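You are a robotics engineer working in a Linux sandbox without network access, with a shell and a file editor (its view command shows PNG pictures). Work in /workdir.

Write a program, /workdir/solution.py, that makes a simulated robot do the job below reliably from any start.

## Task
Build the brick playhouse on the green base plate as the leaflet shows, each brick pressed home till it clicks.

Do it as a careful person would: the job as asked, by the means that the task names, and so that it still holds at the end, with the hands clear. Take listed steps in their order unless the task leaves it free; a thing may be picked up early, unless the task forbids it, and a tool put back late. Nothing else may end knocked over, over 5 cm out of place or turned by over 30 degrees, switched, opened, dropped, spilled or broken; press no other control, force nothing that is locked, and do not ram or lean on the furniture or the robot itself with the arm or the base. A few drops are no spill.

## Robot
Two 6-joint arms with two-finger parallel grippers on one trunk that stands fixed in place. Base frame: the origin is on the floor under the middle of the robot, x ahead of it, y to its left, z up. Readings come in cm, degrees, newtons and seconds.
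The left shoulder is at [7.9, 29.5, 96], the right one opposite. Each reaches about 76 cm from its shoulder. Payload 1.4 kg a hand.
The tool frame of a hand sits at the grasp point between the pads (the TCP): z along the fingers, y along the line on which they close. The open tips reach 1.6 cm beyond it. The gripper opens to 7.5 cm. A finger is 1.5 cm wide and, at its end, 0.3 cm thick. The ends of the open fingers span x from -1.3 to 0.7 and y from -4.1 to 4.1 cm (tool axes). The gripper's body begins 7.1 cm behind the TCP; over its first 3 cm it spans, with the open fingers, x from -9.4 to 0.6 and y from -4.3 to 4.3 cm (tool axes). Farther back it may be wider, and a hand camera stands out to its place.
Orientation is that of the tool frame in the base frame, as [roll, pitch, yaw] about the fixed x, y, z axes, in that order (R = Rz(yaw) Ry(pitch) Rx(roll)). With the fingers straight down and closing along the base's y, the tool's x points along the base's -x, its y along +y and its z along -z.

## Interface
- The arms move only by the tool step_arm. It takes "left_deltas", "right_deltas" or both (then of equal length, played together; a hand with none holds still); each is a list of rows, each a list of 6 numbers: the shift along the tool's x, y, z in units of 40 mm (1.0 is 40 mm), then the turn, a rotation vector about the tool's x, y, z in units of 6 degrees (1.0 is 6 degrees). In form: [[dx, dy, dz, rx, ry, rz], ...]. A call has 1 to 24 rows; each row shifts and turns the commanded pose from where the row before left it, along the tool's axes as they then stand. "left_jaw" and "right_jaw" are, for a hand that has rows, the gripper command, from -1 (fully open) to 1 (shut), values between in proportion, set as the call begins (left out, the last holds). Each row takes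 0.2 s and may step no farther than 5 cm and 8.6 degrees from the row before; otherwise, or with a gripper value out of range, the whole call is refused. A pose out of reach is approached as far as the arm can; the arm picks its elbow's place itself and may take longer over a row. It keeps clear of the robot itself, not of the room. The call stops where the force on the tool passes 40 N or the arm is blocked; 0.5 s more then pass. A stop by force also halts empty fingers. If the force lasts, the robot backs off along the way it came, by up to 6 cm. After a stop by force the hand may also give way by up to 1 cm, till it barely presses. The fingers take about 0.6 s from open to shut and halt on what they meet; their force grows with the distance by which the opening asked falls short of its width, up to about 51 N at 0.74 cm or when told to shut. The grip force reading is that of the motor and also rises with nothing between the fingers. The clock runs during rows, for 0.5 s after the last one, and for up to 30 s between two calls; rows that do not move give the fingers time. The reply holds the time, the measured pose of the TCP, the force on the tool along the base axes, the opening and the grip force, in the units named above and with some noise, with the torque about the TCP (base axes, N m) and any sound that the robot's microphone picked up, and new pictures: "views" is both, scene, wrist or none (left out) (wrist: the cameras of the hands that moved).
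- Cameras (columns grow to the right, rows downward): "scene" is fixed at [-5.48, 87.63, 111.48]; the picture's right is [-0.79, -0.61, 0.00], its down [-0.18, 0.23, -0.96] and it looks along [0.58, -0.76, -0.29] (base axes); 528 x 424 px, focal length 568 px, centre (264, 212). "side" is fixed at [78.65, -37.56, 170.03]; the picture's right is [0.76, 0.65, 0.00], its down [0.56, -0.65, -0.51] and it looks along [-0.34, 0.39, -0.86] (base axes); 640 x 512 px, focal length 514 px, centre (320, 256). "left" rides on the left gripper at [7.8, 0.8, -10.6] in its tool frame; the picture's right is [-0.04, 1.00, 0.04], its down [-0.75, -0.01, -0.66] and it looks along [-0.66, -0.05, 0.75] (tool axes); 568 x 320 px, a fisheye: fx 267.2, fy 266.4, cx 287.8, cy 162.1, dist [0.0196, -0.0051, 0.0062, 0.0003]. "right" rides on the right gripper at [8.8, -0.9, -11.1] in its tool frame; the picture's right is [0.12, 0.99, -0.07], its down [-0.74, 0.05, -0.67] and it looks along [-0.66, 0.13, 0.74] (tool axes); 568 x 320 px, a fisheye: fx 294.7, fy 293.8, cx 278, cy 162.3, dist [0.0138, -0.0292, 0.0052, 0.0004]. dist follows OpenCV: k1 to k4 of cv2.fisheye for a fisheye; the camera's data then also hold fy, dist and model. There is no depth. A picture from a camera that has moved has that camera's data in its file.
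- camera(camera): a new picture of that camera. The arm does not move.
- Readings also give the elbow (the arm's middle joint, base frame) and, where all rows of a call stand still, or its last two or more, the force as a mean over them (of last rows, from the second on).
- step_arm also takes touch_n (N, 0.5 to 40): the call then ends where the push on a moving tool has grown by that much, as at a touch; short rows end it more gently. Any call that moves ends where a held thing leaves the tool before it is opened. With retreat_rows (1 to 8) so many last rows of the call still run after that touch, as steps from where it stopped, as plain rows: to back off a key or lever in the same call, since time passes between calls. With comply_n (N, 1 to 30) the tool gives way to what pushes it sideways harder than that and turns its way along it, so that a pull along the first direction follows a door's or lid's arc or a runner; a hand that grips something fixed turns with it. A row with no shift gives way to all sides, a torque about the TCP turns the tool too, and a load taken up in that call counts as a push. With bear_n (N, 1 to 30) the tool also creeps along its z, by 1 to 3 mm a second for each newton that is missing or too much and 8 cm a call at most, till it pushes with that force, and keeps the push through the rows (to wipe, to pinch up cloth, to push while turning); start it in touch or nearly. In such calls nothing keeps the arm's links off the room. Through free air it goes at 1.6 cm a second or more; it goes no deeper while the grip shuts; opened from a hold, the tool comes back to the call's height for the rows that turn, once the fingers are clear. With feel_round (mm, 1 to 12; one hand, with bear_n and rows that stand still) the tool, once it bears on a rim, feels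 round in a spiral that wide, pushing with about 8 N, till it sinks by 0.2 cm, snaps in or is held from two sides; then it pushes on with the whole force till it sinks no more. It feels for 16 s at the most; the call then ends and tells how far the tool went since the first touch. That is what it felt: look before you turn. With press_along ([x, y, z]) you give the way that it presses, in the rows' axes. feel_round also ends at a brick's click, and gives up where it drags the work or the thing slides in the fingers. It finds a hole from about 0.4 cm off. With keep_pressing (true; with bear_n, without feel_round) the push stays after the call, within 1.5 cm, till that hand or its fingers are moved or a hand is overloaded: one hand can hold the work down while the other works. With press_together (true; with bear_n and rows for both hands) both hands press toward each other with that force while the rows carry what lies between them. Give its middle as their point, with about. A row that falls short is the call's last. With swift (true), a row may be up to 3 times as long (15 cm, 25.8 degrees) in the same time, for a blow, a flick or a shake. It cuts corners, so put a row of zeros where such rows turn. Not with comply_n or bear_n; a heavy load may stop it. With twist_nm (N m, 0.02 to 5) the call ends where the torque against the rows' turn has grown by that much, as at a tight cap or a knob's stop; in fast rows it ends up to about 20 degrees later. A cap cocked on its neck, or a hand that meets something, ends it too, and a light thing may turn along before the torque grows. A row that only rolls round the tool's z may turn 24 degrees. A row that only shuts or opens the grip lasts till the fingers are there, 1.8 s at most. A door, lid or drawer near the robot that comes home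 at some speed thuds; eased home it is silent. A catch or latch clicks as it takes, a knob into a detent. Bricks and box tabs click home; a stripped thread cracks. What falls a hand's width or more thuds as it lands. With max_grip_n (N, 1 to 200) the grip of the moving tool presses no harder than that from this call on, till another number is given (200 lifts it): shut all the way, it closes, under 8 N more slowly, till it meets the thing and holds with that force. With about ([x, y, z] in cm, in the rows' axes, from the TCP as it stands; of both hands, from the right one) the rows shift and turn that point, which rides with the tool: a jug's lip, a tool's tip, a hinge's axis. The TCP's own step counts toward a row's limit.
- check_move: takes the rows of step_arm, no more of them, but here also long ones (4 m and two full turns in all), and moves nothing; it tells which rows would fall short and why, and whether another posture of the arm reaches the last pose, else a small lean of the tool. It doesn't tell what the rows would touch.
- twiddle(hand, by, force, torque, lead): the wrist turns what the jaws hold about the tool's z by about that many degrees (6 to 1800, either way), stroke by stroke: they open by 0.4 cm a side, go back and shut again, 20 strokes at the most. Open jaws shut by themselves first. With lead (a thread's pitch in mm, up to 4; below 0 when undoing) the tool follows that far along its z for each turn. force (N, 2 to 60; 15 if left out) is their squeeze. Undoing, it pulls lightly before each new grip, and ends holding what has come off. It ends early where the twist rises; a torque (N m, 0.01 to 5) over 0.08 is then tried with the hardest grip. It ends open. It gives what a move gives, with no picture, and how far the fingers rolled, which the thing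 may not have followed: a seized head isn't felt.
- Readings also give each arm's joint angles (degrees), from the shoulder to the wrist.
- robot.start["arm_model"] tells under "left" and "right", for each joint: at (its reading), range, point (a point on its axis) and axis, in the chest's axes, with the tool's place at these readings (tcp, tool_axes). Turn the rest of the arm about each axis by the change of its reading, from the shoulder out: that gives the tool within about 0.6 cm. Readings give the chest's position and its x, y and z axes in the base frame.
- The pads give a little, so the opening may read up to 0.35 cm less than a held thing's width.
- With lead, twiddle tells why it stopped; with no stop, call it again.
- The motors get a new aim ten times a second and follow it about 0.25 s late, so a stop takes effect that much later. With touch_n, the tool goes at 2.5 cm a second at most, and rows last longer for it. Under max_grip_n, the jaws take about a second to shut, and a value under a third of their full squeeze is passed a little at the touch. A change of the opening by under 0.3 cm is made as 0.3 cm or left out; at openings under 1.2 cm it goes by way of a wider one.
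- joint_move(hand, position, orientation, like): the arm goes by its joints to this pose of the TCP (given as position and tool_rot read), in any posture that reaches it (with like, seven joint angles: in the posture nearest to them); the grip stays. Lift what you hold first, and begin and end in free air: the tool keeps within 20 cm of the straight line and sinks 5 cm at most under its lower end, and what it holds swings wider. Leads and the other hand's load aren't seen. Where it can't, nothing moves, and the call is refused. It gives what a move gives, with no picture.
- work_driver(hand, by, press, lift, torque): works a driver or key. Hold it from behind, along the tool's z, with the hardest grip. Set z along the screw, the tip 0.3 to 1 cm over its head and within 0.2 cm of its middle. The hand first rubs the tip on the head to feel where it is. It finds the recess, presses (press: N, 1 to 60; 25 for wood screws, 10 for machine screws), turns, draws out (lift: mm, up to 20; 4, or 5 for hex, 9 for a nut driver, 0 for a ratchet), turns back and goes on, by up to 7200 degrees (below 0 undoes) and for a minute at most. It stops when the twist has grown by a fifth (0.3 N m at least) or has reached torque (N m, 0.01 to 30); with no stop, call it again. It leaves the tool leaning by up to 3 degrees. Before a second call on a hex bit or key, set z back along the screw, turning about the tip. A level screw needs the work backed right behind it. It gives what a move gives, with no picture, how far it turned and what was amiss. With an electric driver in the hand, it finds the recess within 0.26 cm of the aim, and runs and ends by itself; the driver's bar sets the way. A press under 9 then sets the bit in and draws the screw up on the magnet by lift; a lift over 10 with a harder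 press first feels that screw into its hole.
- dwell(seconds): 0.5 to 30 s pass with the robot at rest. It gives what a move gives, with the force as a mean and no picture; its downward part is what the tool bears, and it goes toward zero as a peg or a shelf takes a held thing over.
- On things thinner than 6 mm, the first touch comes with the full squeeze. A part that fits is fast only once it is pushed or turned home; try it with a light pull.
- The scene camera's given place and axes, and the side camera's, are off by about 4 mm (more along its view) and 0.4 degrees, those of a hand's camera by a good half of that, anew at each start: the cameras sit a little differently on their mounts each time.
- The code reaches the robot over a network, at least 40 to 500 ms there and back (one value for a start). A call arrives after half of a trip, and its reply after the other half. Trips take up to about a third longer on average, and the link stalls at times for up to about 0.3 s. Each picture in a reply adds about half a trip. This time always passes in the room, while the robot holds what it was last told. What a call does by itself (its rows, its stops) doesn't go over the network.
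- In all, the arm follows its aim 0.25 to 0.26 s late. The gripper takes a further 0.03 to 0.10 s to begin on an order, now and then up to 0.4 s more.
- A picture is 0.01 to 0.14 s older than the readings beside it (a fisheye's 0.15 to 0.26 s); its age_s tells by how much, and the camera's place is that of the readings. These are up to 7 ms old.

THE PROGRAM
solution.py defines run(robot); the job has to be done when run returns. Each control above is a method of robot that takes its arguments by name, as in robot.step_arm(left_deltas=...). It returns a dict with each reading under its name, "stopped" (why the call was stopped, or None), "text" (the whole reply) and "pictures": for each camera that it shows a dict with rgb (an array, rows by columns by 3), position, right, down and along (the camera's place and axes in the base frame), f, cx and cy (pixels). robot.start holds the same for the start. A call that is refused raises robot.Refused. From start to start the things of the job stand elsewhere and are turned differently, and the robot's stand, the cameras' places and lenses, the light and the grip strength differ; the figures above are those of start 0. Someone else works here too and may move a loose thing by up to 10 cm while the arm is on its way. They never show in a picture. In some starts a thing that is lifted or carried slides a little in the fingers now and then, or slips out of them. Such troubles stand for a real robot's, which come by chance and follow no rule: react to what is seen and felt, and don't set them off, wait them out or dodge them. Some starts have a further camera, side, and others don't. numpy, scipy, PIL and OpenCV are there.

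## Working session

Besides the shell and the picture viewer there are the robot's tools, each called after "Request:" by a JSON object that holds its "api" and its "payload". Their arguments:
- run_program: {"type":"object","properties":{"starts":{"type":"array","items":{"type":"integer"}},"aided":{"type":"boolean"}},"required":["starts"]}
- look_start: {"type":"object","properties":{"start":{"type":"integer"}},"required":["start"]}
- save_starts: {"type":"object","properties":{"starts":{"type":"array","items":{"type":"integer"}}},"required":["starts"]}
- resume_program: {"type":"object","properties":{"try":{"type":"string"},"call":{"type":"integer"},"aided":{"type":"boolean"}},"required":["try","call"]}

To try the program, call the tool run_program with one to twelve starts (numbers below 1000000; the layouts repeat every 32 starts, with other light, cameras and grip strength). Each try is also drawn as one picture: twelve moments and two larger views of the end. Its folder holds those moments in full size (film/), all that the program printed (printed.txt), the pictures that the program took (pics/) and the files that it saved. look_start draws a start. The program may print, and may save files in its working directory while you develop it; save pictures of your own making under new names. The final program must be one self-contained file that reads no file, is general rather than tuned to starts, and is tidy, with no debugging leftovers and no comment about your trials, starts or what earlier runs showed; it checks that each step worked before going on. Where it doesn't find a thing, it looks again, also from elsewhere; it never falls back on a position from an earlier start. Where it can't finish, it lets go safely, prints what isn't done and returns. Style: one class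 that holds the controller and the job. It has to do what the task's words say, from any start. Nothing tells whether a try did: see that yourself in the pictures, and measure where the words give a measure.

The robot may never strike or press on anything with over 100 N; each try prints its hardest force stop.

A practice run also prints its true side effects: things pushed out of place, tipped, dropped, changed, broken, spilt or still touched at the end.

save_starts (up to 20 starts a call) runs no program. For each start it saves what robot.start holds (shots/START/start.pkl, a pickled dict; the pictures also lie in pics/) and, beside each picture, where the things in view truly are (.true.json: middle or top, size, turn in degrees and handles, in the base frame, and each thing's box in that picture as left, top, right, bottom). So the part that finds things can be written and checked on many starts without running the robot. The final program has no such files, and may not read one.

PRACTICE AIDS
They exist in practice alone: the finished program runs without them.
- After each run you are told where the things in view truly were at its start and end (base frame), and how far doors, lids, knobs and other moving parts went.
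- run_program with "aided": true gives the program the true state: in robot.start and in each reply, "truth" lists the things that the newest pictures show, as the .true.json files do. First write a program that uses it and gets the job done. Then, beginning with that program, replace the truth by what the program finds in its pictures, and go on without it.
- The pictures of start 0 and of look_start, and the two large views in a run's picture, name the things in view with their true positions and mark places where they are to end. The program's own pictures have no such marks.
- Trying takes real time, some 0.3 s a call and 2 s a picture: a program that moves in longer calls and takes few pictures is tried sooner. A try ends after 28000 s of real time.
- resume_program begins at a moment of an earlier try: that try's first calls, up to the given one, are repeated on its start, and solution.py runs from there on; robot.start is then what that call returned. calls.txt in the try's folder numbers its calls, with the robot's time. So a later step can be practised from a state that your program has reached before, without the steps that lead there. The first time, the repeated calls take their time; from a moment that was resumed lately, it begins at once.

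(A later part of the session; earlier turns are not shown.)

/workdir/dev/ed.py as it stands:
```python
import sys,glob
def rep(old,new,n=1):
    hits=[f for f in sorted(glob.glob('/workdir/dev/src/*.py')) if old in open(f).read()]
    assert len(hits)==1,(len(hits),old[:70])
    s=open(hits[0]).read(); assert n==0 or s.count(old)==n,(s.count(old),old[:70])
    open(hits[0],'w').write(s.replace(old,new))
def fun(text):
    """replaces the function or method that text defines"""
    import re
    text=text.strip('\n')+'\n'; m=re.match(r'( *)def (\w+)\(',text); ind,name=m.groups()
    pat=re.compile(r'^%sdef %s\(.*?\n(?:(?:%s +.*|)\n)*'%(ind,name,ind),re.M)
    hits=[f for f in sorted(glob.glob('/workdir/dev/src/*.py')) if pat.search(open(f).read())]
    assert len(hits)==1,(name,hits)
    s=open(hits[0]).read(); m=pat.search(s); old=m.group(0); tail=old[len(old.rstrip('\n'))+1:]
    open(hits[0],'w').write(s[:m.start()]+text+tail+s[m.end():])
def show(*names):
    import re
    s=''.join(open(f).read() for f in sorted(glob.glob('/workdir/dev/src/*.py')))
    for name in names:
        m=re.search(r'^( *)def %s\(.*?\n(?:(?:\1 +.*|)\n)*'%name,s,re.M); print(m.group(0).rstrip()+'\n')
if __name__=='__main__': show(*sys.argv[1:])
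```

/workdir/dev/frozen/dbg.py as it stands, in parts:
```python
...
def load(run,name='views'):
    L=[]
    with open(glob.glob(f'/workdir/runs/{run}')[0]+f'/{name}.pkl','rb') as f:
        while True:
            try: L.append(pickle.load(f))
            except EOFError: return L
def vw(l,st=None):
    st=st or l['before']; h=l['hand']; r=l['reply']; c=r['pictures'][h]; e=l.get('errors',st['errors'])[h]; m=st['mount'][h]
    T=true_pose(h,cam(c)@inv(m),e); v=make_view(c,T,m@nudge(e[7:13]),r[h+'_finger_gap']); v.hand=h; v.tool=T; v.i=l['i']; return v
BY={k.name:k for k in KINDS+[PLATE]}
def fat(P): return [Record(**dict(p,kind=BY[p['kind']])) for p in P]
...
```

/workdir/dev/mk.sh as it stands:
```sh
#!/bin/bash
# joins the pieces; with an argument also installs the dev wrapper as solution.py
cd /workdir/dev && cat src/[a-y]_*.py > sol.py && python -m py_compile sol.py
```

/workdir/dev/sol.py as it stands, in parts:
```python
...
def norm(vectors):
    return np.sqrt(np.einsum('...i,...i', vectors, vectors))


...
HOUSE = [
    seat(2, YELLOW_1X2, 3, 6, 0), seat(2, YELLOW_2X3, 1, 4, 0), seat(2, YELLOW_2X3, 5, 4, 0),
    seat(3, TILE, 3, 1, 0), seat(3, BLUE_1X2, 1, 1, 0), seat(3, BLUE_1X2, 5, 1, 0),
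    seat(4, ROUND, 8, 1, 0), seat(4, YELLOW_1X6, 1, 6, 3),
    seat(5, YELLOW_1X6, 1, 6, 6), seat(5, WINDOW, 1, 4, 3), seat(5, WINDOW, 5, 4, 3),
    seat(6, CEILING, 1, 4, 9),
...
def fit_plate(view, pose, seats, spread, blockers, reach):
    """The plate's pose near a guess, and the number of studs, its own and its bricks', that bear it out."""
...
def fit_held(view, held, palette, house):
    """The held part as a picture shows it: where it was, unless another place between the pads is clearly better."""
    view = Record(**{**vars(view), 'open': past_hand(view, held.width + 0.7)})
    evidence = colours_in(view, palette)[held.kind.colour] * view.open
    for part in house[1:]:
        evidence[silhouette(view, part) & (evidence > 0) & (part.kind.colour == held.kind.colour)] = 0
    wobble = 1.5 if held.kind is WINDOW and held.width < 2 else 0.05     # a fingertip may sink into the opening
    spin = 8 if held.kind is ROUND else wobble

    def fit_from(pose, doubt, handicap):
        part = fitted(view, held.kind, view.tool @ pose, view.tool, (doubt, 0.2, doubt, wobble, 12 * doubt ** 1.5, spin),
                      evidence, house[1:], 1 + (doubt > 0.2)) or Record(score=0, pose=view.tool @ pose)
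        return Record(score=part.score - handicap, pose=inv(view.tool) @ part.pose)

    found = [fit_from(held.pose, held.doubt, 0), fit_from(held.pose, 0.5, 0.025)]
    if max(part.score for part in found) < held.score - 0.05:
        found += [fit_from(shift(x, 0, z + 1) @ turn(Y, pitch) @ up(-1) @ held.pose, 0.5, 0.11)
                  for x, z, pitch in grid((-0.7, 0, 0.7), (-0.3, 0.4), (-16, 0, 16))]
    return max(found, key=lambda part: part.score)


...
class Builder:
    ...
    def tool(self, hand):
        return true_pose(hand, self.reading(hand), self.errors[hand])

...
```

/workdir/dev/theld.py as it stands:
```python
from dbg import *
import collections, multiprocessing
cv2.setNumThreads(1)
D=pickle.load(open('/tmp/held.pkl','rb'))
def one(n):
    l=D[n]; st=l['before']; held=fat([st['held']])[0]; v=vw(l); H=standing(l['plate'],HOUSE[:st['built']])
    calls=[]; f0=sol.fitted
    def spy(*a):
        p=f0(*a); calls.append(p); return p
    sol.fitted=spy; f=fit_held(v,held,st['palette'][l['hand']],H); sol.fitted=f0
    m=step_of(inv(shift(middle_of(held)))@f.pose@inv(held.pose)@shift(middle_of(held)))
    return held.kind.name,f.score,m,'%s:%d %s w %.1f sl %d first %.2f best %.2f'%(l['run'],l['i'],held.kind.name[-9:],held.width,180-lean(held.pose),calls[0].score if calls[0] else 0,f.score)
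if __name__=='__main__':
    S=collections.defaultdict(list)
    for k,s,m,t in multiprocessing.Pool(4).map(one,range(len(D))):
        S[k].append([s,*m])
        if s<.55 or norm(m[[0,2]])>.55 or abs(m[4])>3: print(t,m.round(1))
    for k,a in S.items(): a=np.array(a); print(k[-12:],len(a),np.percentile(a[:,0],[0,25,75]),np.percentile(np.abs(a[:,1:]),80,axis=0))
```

```bash
cd /workdir/dev && sed -i 's/held.width < 2 else 0.05 /held.width < 2 else 1.5 /' sol.py && cat > /tmp/t6.py <<'E'
import sys; sys.path.insert(0,'/workdir/dev')
from theld import *
R=multiprocessing.Pool(2).map(one,range(len(D)))
G=collections.defaultdict(list); S=collections.defaultdict(list)
for l,(k,s,m,t) in zip(D,R):
    G[l['run'][-3:],l['hand'][0]].append(m[[3,5]]); S[k,l['before']['held']['width']].append([s,*m])
for k,a in S.items(): a=np.array(a); print(k,len(a),np.percentile(a[:,0],[0,25,75]),np.median(a[:,[4,6]],axis=0),np.percentile(np.abs(a[:,[4,6]]),80,axis=0))
print(' | '.join('%s%s %d %s %s'%(*k,len(a),np.median(a,axis=0).round(1),(1.5*np.median(np.abs(a-np.median(a,axis=0)),axis=0)).round(1)) for k,a in G.items()))
E
OMP_NUM_THREADS=1 OPENBLAS_NUM_THREADS=1 python /tmp/t6.py; sh mk.sh
```

```text
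('yellow 1x2 brick', np.float64(1.6)) 19 [0.56 0.65 0.76] [0.03 0.02] [0.67 1.45]
('yellow 2x3 brick', np.float64(4.800000000000001)) 55 [0.7  0.78 0.83] [-0.18 -0.02] [0.58 0.36]
('grey tile', np.float64(3.2)) 31 [0.52 0.64 0.73] [-0.12  0.03] [0.56 0.6 ]
('blue 1x2 brick', np.float64(1.6)) 44 [0.62 0.7  0.77] [ 0.12 -0.24] [1.16 0.87]
('red round brick', np.float64(3.2)) 28 [0.67 0.71 0.78] [-0.18 -0.12] [0.84 0.99]
('yellow 1x6 brick', np.float64(1.6)) 45 [0.66 0.75 0.81] [ 0.09 -0.02] [0.93 0.53]
('white window', np.float64(3.2)) 34 [0.48 0.78 0.86] [-0.13  0.05] [0.58 0.6 ]
('white 3x6 plate', np.float64(4.800000000000001)) 25 [0.76 0.86 0.9 ] [-0.05  0.11] [0.28 0.39]
('orange slope', np.float64(4.800000000000001)) 98 [0.55 0.77 0.83] [ 0.06 -0.  ] [0.64 0.39]
('dark grey 2x2 brick', np.float64(3.2)) 22 [0.6  0.66 0.74] [-0.21 -0.06] [0.65 0.62]
('yellow 1x2 brick', np.float64(3.2)) 5 [0.67 0.76 0.79] [-0.21  0.05] [0.63 0.49]
('yellow 2x3 brick', np.float64(3.2)) 15 [0.67 0.75 0.79] [-0.03  0.15] [0.67 0.51]
('blue 1x2 brick', np.float64(3.2)) 6 [0.73 0.74 0.81] [-0.03  0.32] [0.49 0.52]
('white window', np.float64(1.6)) 13 [0.61 0.7  0.76] [ 1.02 -0.37] [1.91 1.39]
('orange slope', np.float64(3.2)) 4 [0.71 0.74 0.76] [ 0.2  -0.27] [0.23 0.56]
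101l 11 [ 0.1 -0. ] [0.1 0.4] | 101r 9 [0.  0.1] [0.1 0.2] | 102r 31 [ 0.1 -0.2] [0.6 0.3] | 102l 6 [-0.2  0. ] [0.1 0.5] | 110l 3 [-0.2  0.4] [0.1 0.3] | 110r 2 [-0.1  0.4] [0.5 0.5] | 113l 12 [-0.4  0.1] [0.7 0.5] | 113r 2 [ 0.1 -0.3] [0.8 0. ] | 115l 5 [1.  1.2] [0.3 1.3] | 115r 3 [0.1 0. ] [0.6 0.2] | 119r 23 [-0.1  0.1] [0.4 0.3] | 119l 7 [-0.4 -0.1] [0.3 0.5] | 125l 19 [ 0.2 -0.1] [0.8 0.6] | 125r 8 [-0.2 -0.1] [0.5 0.5] | t99l 7 [0.1 0. ] [0.5 0.2] | t99r 16 [-0.1 -0.2] [0.4 0.5] | 128l 16 [-0.2  0.1] [0.5 0.3] | 128r 8 [0.1 0.1] [0.3 0.4] | 129l 14 [-0.1  0. ] [0.2 0.3] | 129r 7 [0.2 0.2] [0.4 0.4] | 130l 14 [ 0.1 -0. ] [0.3 0.4] | 130r 11 [ 0.  -0.1] [0.2 0.2] | 132l 17 [0.  0.2] [0.6 0.3] | 132r 5 [0.1 0. ] [0.4 0.8] | 135r 14 [-0.2 -0.1] [0.7 0.5] | 135l 13 [ 0. -0.] [0.3 0.3] | 136r 12 [-0.  -0.2] [0.4 0.5] | 136l 12 [0.1 0.2] [0.5 0.5] | 145l 28 [-0.1 -0. ] [0.4 0.4] | 145r 7 [ 0.2 -0.2] [0.5 0.2] | 146l 17 [-0.2  0.5] [0.5 0.5] | 146r 6 [0.3 0.2] [0.3 0.2] | 147l 5 [ 0.5 -0. ] [1.  0.5] | 147r 3 [-0.3 -0.2] [0.1 0.1] | 150l 17 [-0.1  0.3] [0.5 0.4] | 150r 9 [-0.3 -0. ] [0.8 0.3] | 154l 11 [-0.1 -0.2] [0.3 0.4] | 154r 10 [0.1 0.1] [0.4 0.2] | 156l 15 [-0.1 -0.1] [0.5 0.5] | 156r 9 [ 0.3 -0.2] [0.3 0.2]
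```

```bash
cd /workdir/dev && ./pv 025_start128:213 025_start129:140 025_start130:154,216 025_start146:139 025_start156:112 z=1.1 house; cat src/l_look.py
```

```text
    # ------------------------------------------------------------ looking

    def picture(self, hand, loaded=False):
        """The last call's picture, or else a new one. Where it shows the plate, that tells of the arm's errors."""
        if hand not in self.reply['pictures']:
            self.play(hand, [], pause=1, views='wrist')
        view = make_view(self.reply['pictures'][hand], self.tool(hand),
                         self.mount[hand] @ nudge(self.errors[hand][7:]), self.gap(hand))
        view.hand, view.reading = hand, self.camera_reading(hand) @ inv(self.mount[hand])
        self.locate(view)
        pose, view.plate_studs = self.track_plate(view)
        if self.plate is None and not view.plate_studs:
            return view
        view.plate = inv(view.pose) @ (pose if view.plate_studs else self.plate)
        if view.plate_studs >= 25 and not loaded:
            self.sightings.append(Record(hand=hand, reading=view.reading, mount=self.mount[hand], plate=view.plate,
                                         touches=self.touches))
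            del self.sightings[25:-25]
            self.errors = arm_errors(self.sightings, self.errors)
            self.locate(view)
        pose = view.pose @ view.plate
        detail, central = detail_at(view, pose[:3, 3]), unit(view.plate[:3, 3])[2] > 0.85
        doubt = 5 if detail < 6 else 0 if detail > 8 and central else 2
        if view.plate_studs and (self.mat is None or norm((pose - self.plate)[:2, 3]) > doubt):
            self.plate = shift(pose[:3, 3]) @ turn(Z, heading(pose[:3, 0]))
            if self.mat:
                self.mat.pose[2, 3] += (pose[2, 3] - self.mat.pose[2, 3]) / (4 if self.palette else 2)
        return view

    def locate(self, view):
        errors = self.errors[view.hand]
        view.tool = true_pose(view.hand, view.reading, errors)
        view.pose = view.tool @ self.mount[view.hand] @ nudge(errors[7:])

    def track_plate(self, view):
        """The plate's pose in a picture, and the number of its studs that were seen."""
        known = sum(sighting.hand == view.hand for sighting in self.sightings) >= 3
        spread = (0.6, 0.6, 0.4, 1, 1, 3) if known else (2, 2, 2, 4, 4, 5)
        blockers = self.loose + self.carried()
        if self.plate is None:
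            return search_plate(view, SHOULDER[view.hand][2] - 21, 0, [], spread, [])
        pose, studs = fit_plate(view, self.plate, self.built, spread, blockers, 0.55)
        if studs >= (6 if self.built else 12):
            return pose, studs
        pose, studs = search_plate(view, self.mat.pose[2, 3] if self.mat else self.plate[2, 3],
                                   heading(self.plate[:3, 0]), self.built, spread, blockers)
        return pose, studs * (studs >= 20)

    def look_at(self, point, distance, yaw=0, hand=None):
        """Takes a picture of a point from about that far, with the hand turned by about yaw."""
        hand = hand or ('left' if point[1] > 0 else 'right')
        pitches, rolls, yaws, stretch = grid(range(-20, 61, 10), (-20, 0, 20), range(-105, 106, 15),
                                             (0.85, 1, 1.15, 1.3, 1.5, 1.8, 2.2)).T
        poses = (turn(Z, heading(point - SHOULDER[hand])) @ turn(Y, -pitches) @ turn(X, rolls)
                 @ turn(Z, yaws) @ FINGERS_DOWN)
        cameras = poses @ self.mount[hand] @ turn(X, 15)
        poses = shift(point - cameras[:, :3, 3] - cameras[:, :3, 2] * (distance * stretch)[:, None]) @ poses
        cost = (3 * np.abs(stretch - 1) + ((180 - lean(cameras)) / 35) ** 2 + np.abs(yaws - yaw) / 40
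                + np.hypot(pitches, 2 * rolls) / 60 + 4 * behind(BEAM, (poses @ self.mount[hand])[:, :3, 3], point, 2))
        usable = np.flatnonzero(slack(hand, reading_for(hand, poses, self.errors[hand], 1)) > 2)
        room = self.clearance(apply(poses[usable], hand_points(4, 2)))
        height = poses[usable, 2, 3] - self.mat.pose[2, 3]
        usable = usable[(room.min(axis=1) > 2.5) & (height > (6 if self.palette else 10))]
        if not len(usable):
            raise RuntimeError(f'the {hand} hand cannot look there')
        self.travel(hand, poses[usable[cost[usable].argmin()]], self.open_gap(hand))
        return self.picture(hand)

    def find_plate(self):
        """Looks over the table from above the robot's edge of it till the plate is seen."""
        for (x, y, z, pitch), hand in itertools.product(
                ((30, 12, 98, 0), (34, 0, 96, 15), (34, 30, 96, 10), (24, 5, 98, -15), (44, 15, 96, 20)), SIDE):
            self.travel(hand, shift(x, y * SIDE[hand], z) @ turn(Y, -pitch) @ FINGERS_DOWN, self.open_gap(hand))
            view = self.picture(hand)
            if view.plate_studs >= 20:
                self.plate_lost = False
                return view
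        raise LookupError('the base plate is not to be seen')

    def survey(self):
        """Learns the arms' errors from the plate, then maps the mat and the bricks on and round it."""
        views = [self.find_plate()]
        self.mat = Record(pose=shift(self.plate[:3, 3]), half=np.array([7, 70]))
        for hand in (views[0].hand, OTHER[views[0].hand]):
            for distance, yaw in ((28, 0), (22, 75), (20, 0), (22, -75), (30, -30), (25, 40), (33, 10), (25, -50)):
                if sum(sighting.hand == hand for sighting in self.sightings) < 5:
                    views.append(self.look_at(self.plate[:3, 3], distance, yaw, hand))
        side = SIDE[views[-1].hand]
        for x, y in ((-0.8, 0.35), (-0.8, 0.9), (0.4, 0.85), (-0.8, -0.35), (-0.8, -0.9), (0.4, -0.85)):
            self.map_mat(views)
            views.append(self.look_at((self.mat.pose @ shift(*(self.mat.half * (x, y * side)), 0))[:3, 3], 27))
        self.map_mat(views)
        (depth, width), step = self.mat.half, 2.0
        self.area = apply(self.mat.pose, grid(np.arange(-depth - 5, depth, step), np.arange(-width - 12, width + 12, step), [1]))
        self.searched = np.zeros(len(self.area))
        self.palette = {hand: palette_of([view for view in views if view.hand == hand], self.mat) for hand in SIDE}
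        for view in views[::-1]:
            self.scan(view)
        for _ in range(10):
            if all(len(self.sure(kind)) >= self.needed().count(kind.name) for kind in KINDS):
                break
            self.look_further(KINDS)
        return True

    def map_mat(self, views):
        for view in views:
            self.locate(view)
        self.mat = mat_in(views, up(self.mat.pose[2, 3] - self.plate[2, 3]) @ self.plate)

    def needed(self):
        return [place.kind.name for place in HOUSE[len(self.built):]]

    def sure(self, kind, least=SURE):
        """The loose bricks of a kind that fit their pictures best, as many as are needed at the most."""
        parts = [part for part in self.loose if part.kind is kind and part.score > least]
        return sorted(parts, key=lambda part: -part.score)[:self.needed().count(kind.name)]

    def scan(self, view):
        """Brings the list of loose bricks up to date from a picture."""
        kinds, house = [kind for kind in KINDS if kind.name in self.needed()], standing(view.pose @ view.plate, self.built)
        self.loose = find_bricks(view, self.palette[view.hand], self.mat, house, self.carried(), self.loose, kinds)
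        self.searched += np.minimum(detail_at(view, self.area) / 11, 1) ** 5 * in_sight(view, self.area, house[1:])

    def look_further(self, kinds):
        """Takes one more look: at a doubtful brick like those kinds, or else where least has been seen."""
        colours = {kind.colour for kind in kinds}
        doubtful = [part for part in self.loose if part.kind.colour in colours and not any(
            part is other for other in self.sure(part.kind))]
        if not any(self.look_closer(part) for part in sorted(doubtful, key=lambda part: -part.score)):
            closeness = np.exp(-0.5 * (norm(self.area - self.area[:, None]) / 4) ** 2)
            least = (closeness @ np.sqrt(self.searched) / closeness.sum(axis=1)).argmin()
            self.searched += 0.3 * closeness[least]
            self.scan(self.look_at(self.area[least], 24, next(self.yaws)))

    def look_closer(self, part):
        """Takes a close look at a part, unless it has had two. Tells whether it did."""
        point = middle_of(part)
        looks = sum(norm(point - other) < 3 for other in self.doubts)
        if looks < 2:
            self.doubts.append(point)
            part.detail = 0
            self.scan(self.look_at(point, 20, (0, 60)[looks]))
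        return looks < 2

    def miss(self, point):
        """Notes that a brick is no longer at a point, so that the search begins again round it."""
        self.searched = np.minimum(self.searched + 0.5, (norm(self.area - point) / 22) ** 3)
        self.doubts = []

    def find(self, kind):
        """The loose bricks of a kind, after a search if any are missing."""
        for looks in range(30):
            likely = self.sure(kind, max(SURE - 0.03 * looks, 0.55))
            if len(likely) >= (self.needed().count(kind.name) if looks < 3 else 1):
                return likely
            self.look_further([kind])
        raise LookupError(f'no {kind.name} is to be found')
```

View /workdir/v/a.png

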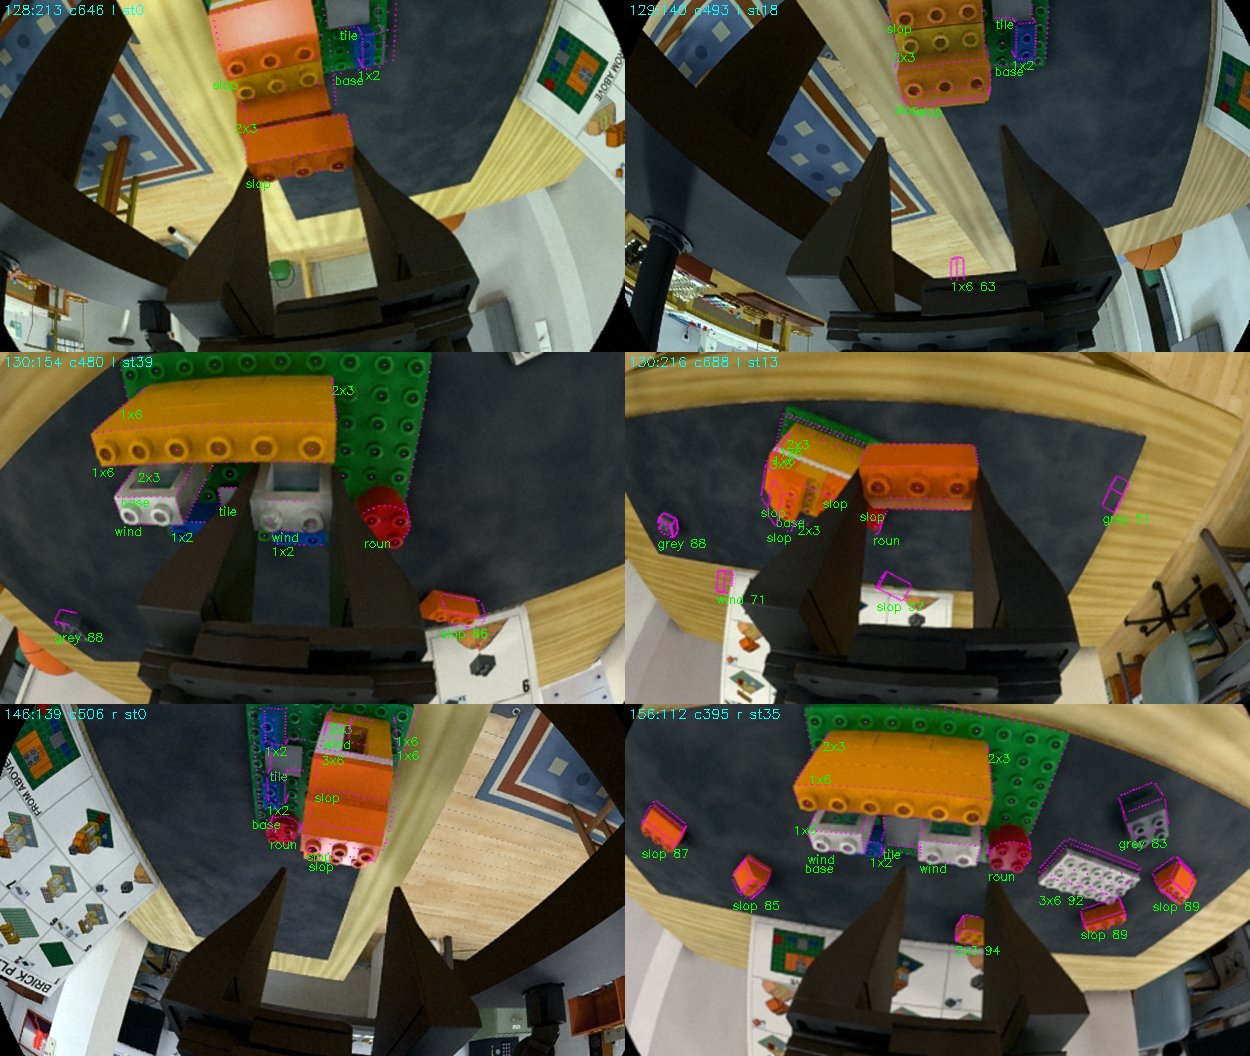

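```bash
cd /workdir/dev && python ed.py fit_plate search_plate standing; cat > /tmp/t7.py <<'E'
import sys; sys.path.insert(0,'/workdir/dev')
from dbg import *
F=sol.fit
def spy(*a,**k):
    r=F(*a,**k)
    if r: print('   step',r.step,'outl %d %.2f inner %d %.2f studs %d'%(len(r.outline),r.outline.mean(),len(r.inner),r.inner.mean(),len(r.studs)),np.sort(r.studs).round(1))
    return r
sol.fit=spy
for d in sorted(glob.glob('/workdir/runs/02[45]_*')):
    r=d.split('/')[-1]; L=load(r)
    for l in L:
        st=l['before']
        if l['studs'] or l['plate'] is None or st['built']<1: continue
        v=vw(l)
        if norm((v.tool-l['plate']@HOUSE[min(st['built'],17)].pose)[:3,3])>9: continue
        print(r,l['i'],st['built'],bool(st['held']))
        fit_plate(v,st['plate'],HOUSE[:st['built']],(0.6,0.6,0.4,1,1,3),fat(st['loose'])+([Record(kind=BY[st['held']['kind']],pose=v.tool@st['held']['pose'])] if st['held'] else []),0.55)
E
python /tmp/t7.py
```

```text
def fit_plate(view, pose, seats, spread, blockers, reach):
    """The plate's pose near a guess, and the number of studs, its own and its bricks', that bear it out."""
    evidence = (2 * green_in(view) - 1).astype(np.float32)
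    lattice = grid((np.arange(14) - 6.5) * PITCH, (np.arange(12) - 5.5) * PITCH, [FLAT])
    slips = grid(range(-2, 3), range(-2, 3), [0])
    for _ in range(3):
        plate, *house = standing(pose, seats)
        result = fit(view, [plate], pose, spread, [*house, *blockers], reach, evidence)
        pose, reach = result.motion @ pose if result else pose, 0.45
        places = apply(pose, lattice)
        seen = sample(evidence, project(view, places)) * in_sight(view, places, [*standing(pose, seats)[1:], *blockers])
        cover = np.lib.stride_tricks.sliding_window_view(seen.reshape(14, 12), (10, 8)).sum(axis=(2, 3))
        slip = slips[(cover.ravel() - 1.5 * norm(slips)).argmax()]
        if not slip.any() and norm((pose - plate.pose)[:3, 3]) < 0.4:
            result = fit(view, standing(pose, seats), pose, (0.3, 0.3, 0.3, 1, 1, 1), blockers, 0.3)
            if not result:
                break
            if (result.studs > 0.25).sum() > 0.65 * len(result.studs):
                return result.motion @ pose, (result.studs > 0.25).sum()
        pose = pose @ shift(slip * PITCH)
    return pose, 0

def search_plate(view, level, yaw, seats, spread, blockers):
    """Like fit_plate, but anywhere in the picture; of the plate's two ways round, the one nearer to yaw."""
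    green = green_in(view)
    known = view.open & ~paint(view, [apply(part.pose, part.kind.hull.corners) for part in blockers])
    evidence = (np.where(green, 1, np.where(dark_in(view), -1, -0.3)) * known).astype(np.float32)
    _, _, stats, centres = cv2.connectedComponentsWithStats((green & known).view(np.uint8))
    best = None, 0
    for blob in 1 + np.argsort(-stats[1:, cv2.CC_STAT_AREA])[:2]:
        place = on_level(view, centres[blob], level)
        if stats[blob, cv2.CC_STAT_AREA] > 500 and pixels_per_cm(view, place) > 3.5:
            for reach in (8, 2):
                poses = shift(place) @ turn(Z, yaw + np.arange(-90, 90, 4))
                poses, _ = slide_onto(view, evidence, PLATE, poses, reach)
                place = poses[0, :3, 3]
            for pose in poses[:3]:
                best = max(best, fit_plate(view, pose, seats, spread, blockers, 1.5), key=lambda found: found[1])
                if best[1] >= 40:
                    return best
    return best

def standing(pose, seats):
    """The plate at a pose, and the parts in their seats on it."""
    return [Record(kind=PLATE, pose=pose)] + [Record(kind=s.kind, pose=pose @ s.pose) for s in seats]

024_start125 82 5 True
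   step [-0.31  0.11 -0.04 -3.19 -1.4  -2.02] outl 31 0.48 inner 8 0.38 studs 31 [0.  0.  0.  0.  0.  0.  0.  0.  0.  0.  0.  0.  0.  0.  0.  0.  0.  0.  0.  0.  0.  0.  0.  0.1 0.1 0.2 0.4 0.7 0.7 0.8 0.9]
   step [ 0.09 -0.06  0.06 -0.82  1.65 -0.79] outl 122 0.22 inner 82 0.19 studs 50 [0.  0.  0.  0.  0.  0.  0.  0.  0.  0.  0.  0.  0.  0.  0.  0.  0.  0.  0.  0.  0.  0.  0.  0.  0.  0.  0.  0.  0.  0.  0.  0.  0.  0.  0.  0.  0.  0.1 0.1 0.1 0.2 0.2 0.2 0.3 0.3 0.3 0.4
 0.4 0.5 0.7]
   step [-0.02 -0.05  0.07 -0.57  0.58 -0.5 ] outl 32 0.42 inner 6 0.43 studs 34 [0.  0.  0.  0.  0.  0.  0.  0.  0.  0.  0.  0.  0.  0.  0.  0.  0.  0.  0.  0.  0.  0.  0.  0.  0.  0.  0.1 0.1 0.3 0.5 0.5 0.5 0.5 0.8]
   step [ 0.11 -0.02  0.05 -0.89  1.45 -0.44] outl 120 0.24 inner 77 0.17 studs 50 [0.  0.  0.  0.  0.  0.  0.  0.  0.  0.  0.  0.  0.  0.  0.  0.  0.  0.  0.  0.  0.  0.  0.  0.  0.  0.  0.  0.  0.  0.  0.  0.  0.  0.  0.  0.  0.1 0.1 0.1 0.1 0.1 0.2 0.2 0.3 0.5 0.5 0.5
 0.5 0.6 0.9]
   step [-0.04 -0.02  0.06 -1.07 -0.66  0.12] outl 31 0.38 inner 6 0.42 studs 34 [0.  0.  0.  0.  0.  0.  0.  0.  0.  0.  0.  0.  0.  0.  0.  0.  0.  0.  0.  0.  0.  0.  0.  0.  0.  0.  0.  0.2 0.2 0.5 0.6 0.7 0.8 0.9]
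   step [ 0.14 -0.02 -0.04  0.54  1.91 -0.64] outl 123 0.27 inner 81 0.19 studs 50 [0.  0.  0.  0.  0.  0.  0.  0.  0.  0.  0.  0.  0.  0.  0.  0.  0.  0.  0.  0.  0.  0.  0.  0.  0.  0.  0.  0.  0.  0.  0.  0.  0.  0.  0.  0.  0.  0.  0.1 0.1 0.2 0.2 0.2 0.3 0.4 0.4 0.5
 0.5 0.6 0.9]
025_start128 201 15 False
   step [-0.14 -0.11 -0.2   0.39 -0.01  0.34] outl 11 0.67 inner 0 nan studs 2 [0.9 0.9]
   step [ 0.11 -0.1  -0.07  0.94 -1.55 -0.82] outl 80 0.48 inner 13 0.07 studs 8 [0.  0.  0.  0.1 0.1 0.5 0.8 0.9]
   step [ 0.   -0.05 -0.06  0.23 -0.01 -0.06] outl 11 0.67 inner 0 nan studs 2 [0.9 0.9]
   step [ 0.    0.24  0.3  -0.6   2.14 -0.62] outl 80 0.57 inner 14 0.14 studs 9 [0.  0.  0.  0.1 0.2 0.5 0.7 0.9 0.9]
   step [ 0.   -0.02 -0.01  0.16  0.   -0.02] outl 11 0.68 inner 0 nan studs 2 [0.9 0.9]
   step [-0.    0.23  0.27 -0.86  1.88 -0.5 ] outl 79 0.57 inner 14 0.13 studs 9 [0.  0.  0.  0.1 0.2 0.5 0.8 0.9 0.9]
025_start128 213 15 True
   step [ 1.6   0.19  1.25  0.03  1.25 -5.03] outl 15 0.31 inner 0 nan studs 7 [0.  0.  0.  0.  0.  0.6 0.6]
   step [ 0.29  0.15  0.09  0.18  0.06 -2.15] outl 14 0.27 inner 0 nan studs 7 [0.  0.  0.  0.  0.  0.1 0.2]
   step [-0.37  0.03 -0.32  0.27  0.11  0.54] outl 87 0.23 inner 35 0.17 studs 20 [0.  0.  0.  0.  0.  0.  0.  0.  0.  0.  0.  0.  0.  0.  0.  0.  0.  0.2 0.6 0.6]
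   step [-1.91 -0.03 -1.64  0.87 -1.62  6.39] outl 13 0.78 inner 0 nan studs 7 [0.8 0.8 0.8 0.8 0.8 0.9 0.9]
025_start128 227 15 False
   step [-0.11 -0.12 -0.19  0.38 -0.03  0.21] outl 9 0.78 inner 0 nan studs 2 [0.9 0.9]
   step [ 0.04  0.03  0.03  0.03  0.07 -0.38] outl 77 0.45 inner 14 0.12 studs 11 [0.  0.  0.  0.  0.  0.  0.  0.8 0.9 0.9 0.9]
   step [-0.   -0.04 -0.05  0.21 -0.01 -0.04] outl 9 0.78 inner 0 nan studs 2 [0.9 0.9]
   step [ 0.04  0.07  0.07 -0.22  0.11 -0.3 ] outl 75 0.46 inner 15 0.12 studs 11 [0.  0.  0.  0.  0.  0.  0.  0.8 0.9 0.9 0.9]
   step [ 0.   -0.01 -0.01  0.15  0.   -0.03] outl 9 0.78 inner 0 nan studs 2 [0.9 0.9]
   step [ 0.    0.09  0.07 -0.75  0.64 -0.04] outl 72 0.49 inner 15 0.12 studs 11 [0.  0.  0.  0.  0.  0.  0.  0.1 0.9 0.9 0.9]
025_start128 228 15 False
   step [ 0.21  0.1  -0.01 -4.02  0.14  0.19] outl 17 0.41 inner 0 nan studs 13 [0.  0.  0.  0.  0.  0.  0.  0.  0.7 0.8 0.8 0.8 0.9]
   step [-0.17  0.07  0.29  3.38 -0.13  0.56] outl 131 0.50 inner 55 0.48 studs 15 [0.  0.  0.  0.  0.  0.  0.  0.  0.  0.6 0.7 0.8 0.9 0.9 0.9]
   step [-0.87 -0.04 -0.67 -1.47  2.06  0.67] outl 15 0.68 inner 0 nan studs 12 [0.  0.  0.  0.  0.  0.4 0.8 0.9 0.9 0.9 0.9 0.9]
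   step [-0.07 -0.   -0.1  -0.29  0.5  -0.24] outl 15 0.74 inner 0 nan studs 12 [0.  0.  0.  0.  0.  0.2 0.5 0.8 0.8 0.8 0.9 0.9]
   step [ 0.2   0.01  0.13 -0.65 -1.23  0.4 ] outl 123 0.36 inner 55 0.19 studs 14 [0.  0.  0.  0.  0.  0.  0.4 0.5 0.5 0.5 0.7 0.8 0.8 0.9]
025_start128 251 15 True
   step [ 0.24  0.08  0.54 -1.   -1.37 -1.2 ] outl 27 0.55 inner 0 nan studs 11 [0.  0.  0.  0.  0.1 0.1 0.2 0.4 0.6 0.6 0.7]
   step [-0.01 -0.07 -0.08  0.03  0.44 -0.56] outl 25 0.59 inner 0 nan studs 14 [0.  0.  0.  0.  0.  0.  0.  0.  0.  0.1 0.2 0.4 0.4 0.6]
   step [-0.04 -0.06 -0.16  0.69  1.42 -0.01] outl 118 0.39 inner 46 0.37 studs 26 [0.  0.  0.  0.  0.  0.  0.  0.  0.  0.  0.  0.  0.  0.  0.  0.  0.1 0.1 0.1 0.3 0.4 0.4 0.5 0.5 0.6 0.7]
   step [-0.15 -0.14 -0.47  0.04  0.51  0.  ] outl 25 0.61 inner 0 nan studs 14 [0.  0.  0.  0.  0.  0.  0.  0.  0.1 0.1 0.2 0.3 0.3 0.4]
025_start129 141 16 False
   step [-0.81  0.51 -0.66 -0.04 -0.06  7.88] outl 31 0.22 inner 0 nan studs 7 [0.  0.  0.  0.  0.  0.6 0.7]
   step [-0.14 -0.3  -0.6   0.82 -0.5  -1.1 ] outl 20 0.25 inner 0 nan studs 11 [0.  0.  0.  0.  0.  0.  0.3 0.4 0.5 0.5 0.5]
   step [-0.19 -0.25 -0.71  0.76 -0.34 -0.74] outl 19 0.29 inner 0 nan studs 9 [0.  0.  0.  0.  0.2 0.4 0.5 0.5 0.8]
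025_start130 155 11 False
   step [ 0.36  0.19  0.2   1.21 -3.38  0.38] outl 23 0.62 inner 0 nan studs 21 [0.  0.  0.  0.  0.  0.  0.  0.  0.  0.  0.  0.  0.  0.  0.2 0.3 0.3 0.4 0.5 0.8 0.8]
   step [-0.16  0.38  0.76  1.11 -0.49  0.23] outl 20 0.60 inner 0 nan studs 16 [0.  0.  0.  0.  0.  0.  0.  0.  0.1 0.1 0.1 0.3 0.6 0.6 0.6 0.7]
   step [-0.03  0.05  0.3   0.81  1.69  0.16] outl 20 0.68 inner 0 nan studs 16 [0.  0.  0.  0.  0.  0.  0.  0.  0.  0.2 0.2 0.3 0.4 0.6 0.6 0.8]
   step [-0.02  0.04 -0.03  2.23 -0.08 -0.05] outl 176 0.37 inner 106 0.23 studs 33 [0.  0.  0.  0.  0.  0.  0.  0.  0.  0.  0.  0.  0.  0.  0.  0.  0.  0.  0.  0.  0.  0.  0.1 0.1 0.2 0.3 0.3 0.3 0.4 0.4 0.5 0.7 0.8]
025_start130 215 16 True
   step [ 0.04  0.53 -0.37 -0.95 -0.03  1.03] outl 43 0.58 inner 0 nan studs 11 [0.  0.  0.  0.  0.2 0.3 0.5 0.6 0.7 0.7 0.8]
   step [-0.09  0.06  0.05 -2.78  0.46 -0.38] outl 36 0.60 inner 0 nan studs 11 [0.  0.  0.  0.  0.1 0.2 0.4 0.5 0.6 0.7 0.8]
   step [ 0.09 -0.09 -0.3  -0.15  0.13  0.27] outl 115 0.33 inner 38 0.20 studs 27 [0.  0.  0.  0.  0.  0.  0.  0.  0.  0.  0.  0.  0.  0.  0.  0.  0.  0.  0.  0.  0.2 0.5 0.5 0.5 0.6 0.8 0.9]
   step [ 0.04 -0.02 -0.18 -2.09 -0.3  -0.45] outl 24 0.72 inner 0 nan studs 16 [0.  0.  0.  0.  0.  0.  0.  0.  0.1 0.3 0.3 0.4 0.5 0.7 0.8 0.8]
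   step [-0.02  0.01  0.08 -0.08  0.62 -0.1 ] outl 108 0.32 inner 24 0.27 studs 27 [0.  0.  0.  0.  0.  0.  0.  0.  0.  0.  0.  0.  0.  0.  0.  0.  0.  0.  0.  0.1 0.1 0.4 0.4 0.4 0.7 0.7 0.9]
025_start146 139 16 False
   step [-0.3  -0.32  0.43 -0.97 -0.04 -0.07] outl 37 0.79 inner 0 nan studs 19 [0.  0.  0.  0.  0.  0.  0.3 0.3 0.3 0.4 0.5 0.5 0.6 0.6 0.6 0.7 0.7 0.7 0.8]
   step [-0.01  0.   -0.01 -0.26  0.07 -0.05] outl 35 0.79 inner 0 nan studs 20 [0.  0.  0.  0.  0.  0.  0.  0.3 0.3 0.4 0.4 0.5 0.5 0.5 0.6 0.6 0.7 0.7 0.7 0.8]
   step [ 0.02 -0.02  0.04  0.9  -0.23  0.1 ] outl 217 0.46 inner 101 0.35 studs 35 [0.  0.  0.  0.  0.  0.  0.  0.  0.  0.  0.  0.  0.  0.1 0.1 0.2 0.2 0.3 0.3 0.3 0.4 0.4 0.5 0.5 0.5 0.5 0.5 0.6 0.6 0.6 0.6 0.7 0.7 0.8 0.8]
   step [ 0.    0.    0.01  0.03 -0.01  0.02] outl 36 0.78 inner 0 nan studs 20 [0.  0.  0.  0.  0.  0.  0.  0.3 0.3 0.3 0.4 0.4 0.5 0.5 0.6 0.6 0.7 0.7 0.7 0.8]
   step [ 0.02 -0.02  0.03  0.87 -0.21  0.1 ] outl 217 0.46 inner 102 0.35 studs 35 [0.  0.  0.  0.  0.  0.  0.  0.  0.  0.  0.  0.  0.  0.1 0.1 0.1 0.2 0.2 0.2 0.3 0.4 0.4 0.5 0.5 0.5 0.5 0.6 0.6 0.6 0.6 0.7 0.7 0.7 0.8 0.8]
025_start156 111 10 True
   step [-0.52  0.06 -0.47  1.53 -0.98 -3.22] outl 54 0.30 inner 31 0.26 studs 19 [0.  0.  0.  0.  0.  0.  0.  0.  0.  0.  0.1 0.1 0.1 0.4 0.4 0.5 0.5 0.6 0.8]
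   step [-0.01 -0.01 -0.02  0.07 -0.13  0.  ] outl 54 0.29 inner 31 0.23 studs 20 [0.  0.  0.  0.  0.  0.  0.  0.  0.  0.  0.  0.1 0.1 0.1 0.3 0.4 0.6 0.6 0.7 0.8]
   step [ 0.01 -0.12 -0.04 -0.52  1.31 -0.56] outl 121 0.33 inner 86 0.21 studs 30 [0.  0.  0.  0.  0.  0.  0.  0.  0.  0.  0.  0.  0.  0.  0.  0.  0.  0.  0.  0.1 0.1 0.2 0.2 0.2 0.3 0.4 0.6 0.6 0.7 0.8]
   step [ 0.01  0.01 -0.01  0.16  0.02 -0.03] outl 54 0.30 inner 31 0.24 studs 20 [0.  0.  0.  0.  0.  0.  0.  0.  0.  0.1 0.1 0.1 0.1 0.2 0.3 0.4 0.4 0.6 0.6 0.9]
   step [ 0.03 -0.11 -0.02 -0.76  1.25 -0.38] outl 120 0.33 inner 86 0.22 studs 30 [0.  0.  0.  0.  0.  0.  0.  0.  0.  0.  0.  0.  0.  0.  0.  0.  0.  0.  0.1 0.1 0.2 0.2 0.2 0.3 0.5 0.5 0.5 0.6 0.6 0.7]/tmp/t7.py:6: RuntimeWarning: Mean of empty slice.
  if r: print('   step',r.step,'outl %d %.2f inner %d %.2f studs %d'%(len(r.outline),r.outline.mean(),len(r.inner),r.inner.mean(),len(r.studs)),np.sort(r.studs).round(1))
numpy/_core/_methods.py:144: RuntimeWarning: invalid value encountered in scalar divide
  ret = ret.dtype.type(ret / rcount)
```

```bash
cd /workdir && ./sm '025*' | cut -c1-260; python dev/ed.py pushing_aim slack joints_for
```

```text
## 025_start128 {}
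4@175:p...........................E?...cE <blue 1x2 brick does not go onto its studs>  8@319:p?p?p...cE <yellow 1x6 brick is not where it was>  12@417:p..c#E  15@503:pDp...................................E?...E!c?p?p...??pDp?p?pDp?? <orange slope does not go o
[776|252] END built 15 t 1791.7 cpu 111 MB 455
## 025_start129 {}
5@213:p...........cE  15@470:p...Ec?h1 <base plate is not where it was>  17@538:p?p...cE <dark grey 2x2 brick is not where it was>
[573|164] END built 18 t 1125.5 cpu 71 MB 430
## 025_start130 {}
0@47:pDpDpDS  4@208:p...#.#.#.#.#.#.#.#.#.#.#.#.#.#.#.#.#.#.#.#.E?Dp.....cE <blue 1x2 brick does not go onto its studs>  9@385:p.....................E?Dp............cE <white window does not go onto its studs>  10@460:p....cE? <base plate is not where it was> 
[732|233] END built 18 t 1596.5 cpu 104 MB 461
## 025_start132 {}
0@67:pD?DS <something lies where orange slope was to be put>
[595|166] END built 18 t 1301.4 cpu 73 MB 491
## 025_start135 {'white window': 1}
0@39:pDpDp?pDpDS <dark grey 2x2 brick is not where it was>  3@193:pDp...E?pDpDp..Eh1 <grey tile has not clicked>  9@436:p.............c.E!ch1
[678|176] END built 18 t 1349.8 cpu 90 MB 427
## 025_start136 {'grey tile': 1, 'dark grey 2x2 brick': -1}
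0@63:p?pDpDS <grey tile is not where it was>  3@185:p#?p..Ech1 <fingers did not close on grey tile as they should>  10@427:p.....................E?Dp..cE <white window does not go onto its studs>  11@483:p..Ec#h1  15@592:pDp................c#.E  17@673:p...cE!
[803|245] END built 17 t 1772.2 cpu 117 MB 439
## 025_start145 {}
0@41:pDpDpDpDp?pDpDpDS? <blue 1x2 brick is not where it was|base plate has not come along>  10@507:pDpDp..cE  16@745:pDp............E  17@807:p...cE!ch5
[858|205] END built 18 t 1652.1 cpu 103 MB 431
## 025_start146 {'yellow 1x2 brick': 1, 'grey tile': 1}
0@41:pDpDpDS  12@411:p...........cE  15@487:p...E?ch1 <base plate is not where it was>
[587|159] END built 18 t 1156.0 cpu 77 MB 466
## 025_start147 {}
8@244:p?p?p?p?p?p?p?? <yellow 1x6 brick is not where it was|pictures of yellow 1x6 brick do not agree|there is no way to grip yellow 1x6 brick|EXC KeyboardInterrupt()>
[331|108] END built 8 t 783.9 cpu 64 MB 528
## 025_start150 {}
12@440:p...............cE  15@524:pDp...............................cE  16@589:pDpDp........Ec#h1
[676|210] END built 18 t 1433.7 cpu 82 MB 375
## 025_start154 {}
8@241:p?p?p#D?Dp..cE <pictures of yellow 1x6 brick do not agree|there is no clear way for left arm>  16@547:p##?p##?p##?p##?##?pDp...Ech1 <right arm was stopped: out of reach>
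[648|180] END built 18 t 1399.8 cpu 116 MB 513
## 025_start156 {}
5@180:p#Dp......c.E!c#h1  10@327:p?pDp.......??p...cE <white window is not where it was|base plate is not where it was; letting go, as studs may hold brick|white window has not clicked>
[630|185] END built 18 t 1481.4 cpu 86 MB 419
def pushing_aim(hand, pose, point, force):
    """The aim at which the joints' springs, held at pose, push with force at a point of the tool."""
    joints = joints_for(hand, pose)
    places = apply(tool_pose(hand, joints + 0.01 * np.eye(7, 6)), point[None])[:, 0]
    levers = (places[:6] - places[6]) / np.radians(0.01) / 100
    return tool_pose(hand, joints + np.degrees(levers @ force / JOINT_SPRING))

def slack(hand, pose):
    """How far the nearest joint is from its end at a pose; below zero it is out of reach."""
    joints = joints_for(hand, pose)
    return np.minimum(joints - JOINT_LOW, JOINT_HIGH - joints).min(axis=-1)

def joints_for(hand, pose):
    """Inverse kinematics with the elbow up; a pose beyond reach gives a stretched arm."""
    side = SIDE[hand]
    wrist = pose[..., :3, 3] - pose[..., :3, :3] @ WRIST_TO_TOOL - SHOULDER[hand]
    swing = heading(wrist)
    m = turn(Z, -swing) @ pose @ FINGERS_DOWN
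    pitch = np.arctan2(m[..., 0, 2], m[..., 2, 2])
    out = norm(wrist[..., :2]) - SHOULDER_OUT + WRIST_DROP * np.sin(pitch)
    rise = wrist[..., 2] + WRIST_DROP * np.cos(pitch)
    fore = norm(FOREARM)
    bend = np.arccos(np.clip((out ** 2 + rise ** 2 - UPPER_ARM ** 2 - fore ** 2)
                             / (2 * UPPER_ARM * fore), -1, 1))
    shoulder = np.arctan2(out, rise) - np.arctan2(fore * np.sin(bend), UPPER_ARM + fore * np.cos(bend))
    elbow = bend + np.arctan2(FOREARM[2], FOREARM[0])
    return np.degrees(np.stack([
        -side * np.radians(swing), shoulder, elbow, pitch - shoulder - elbow + np.pi,
        np.pi / 2 - side * np.arcsin(np.clip(m[..., 1, 2], -1, 1)),
        side * np.arctan2(m[..., 1, 0], m[..., 1, 1])], axis=-1))
```

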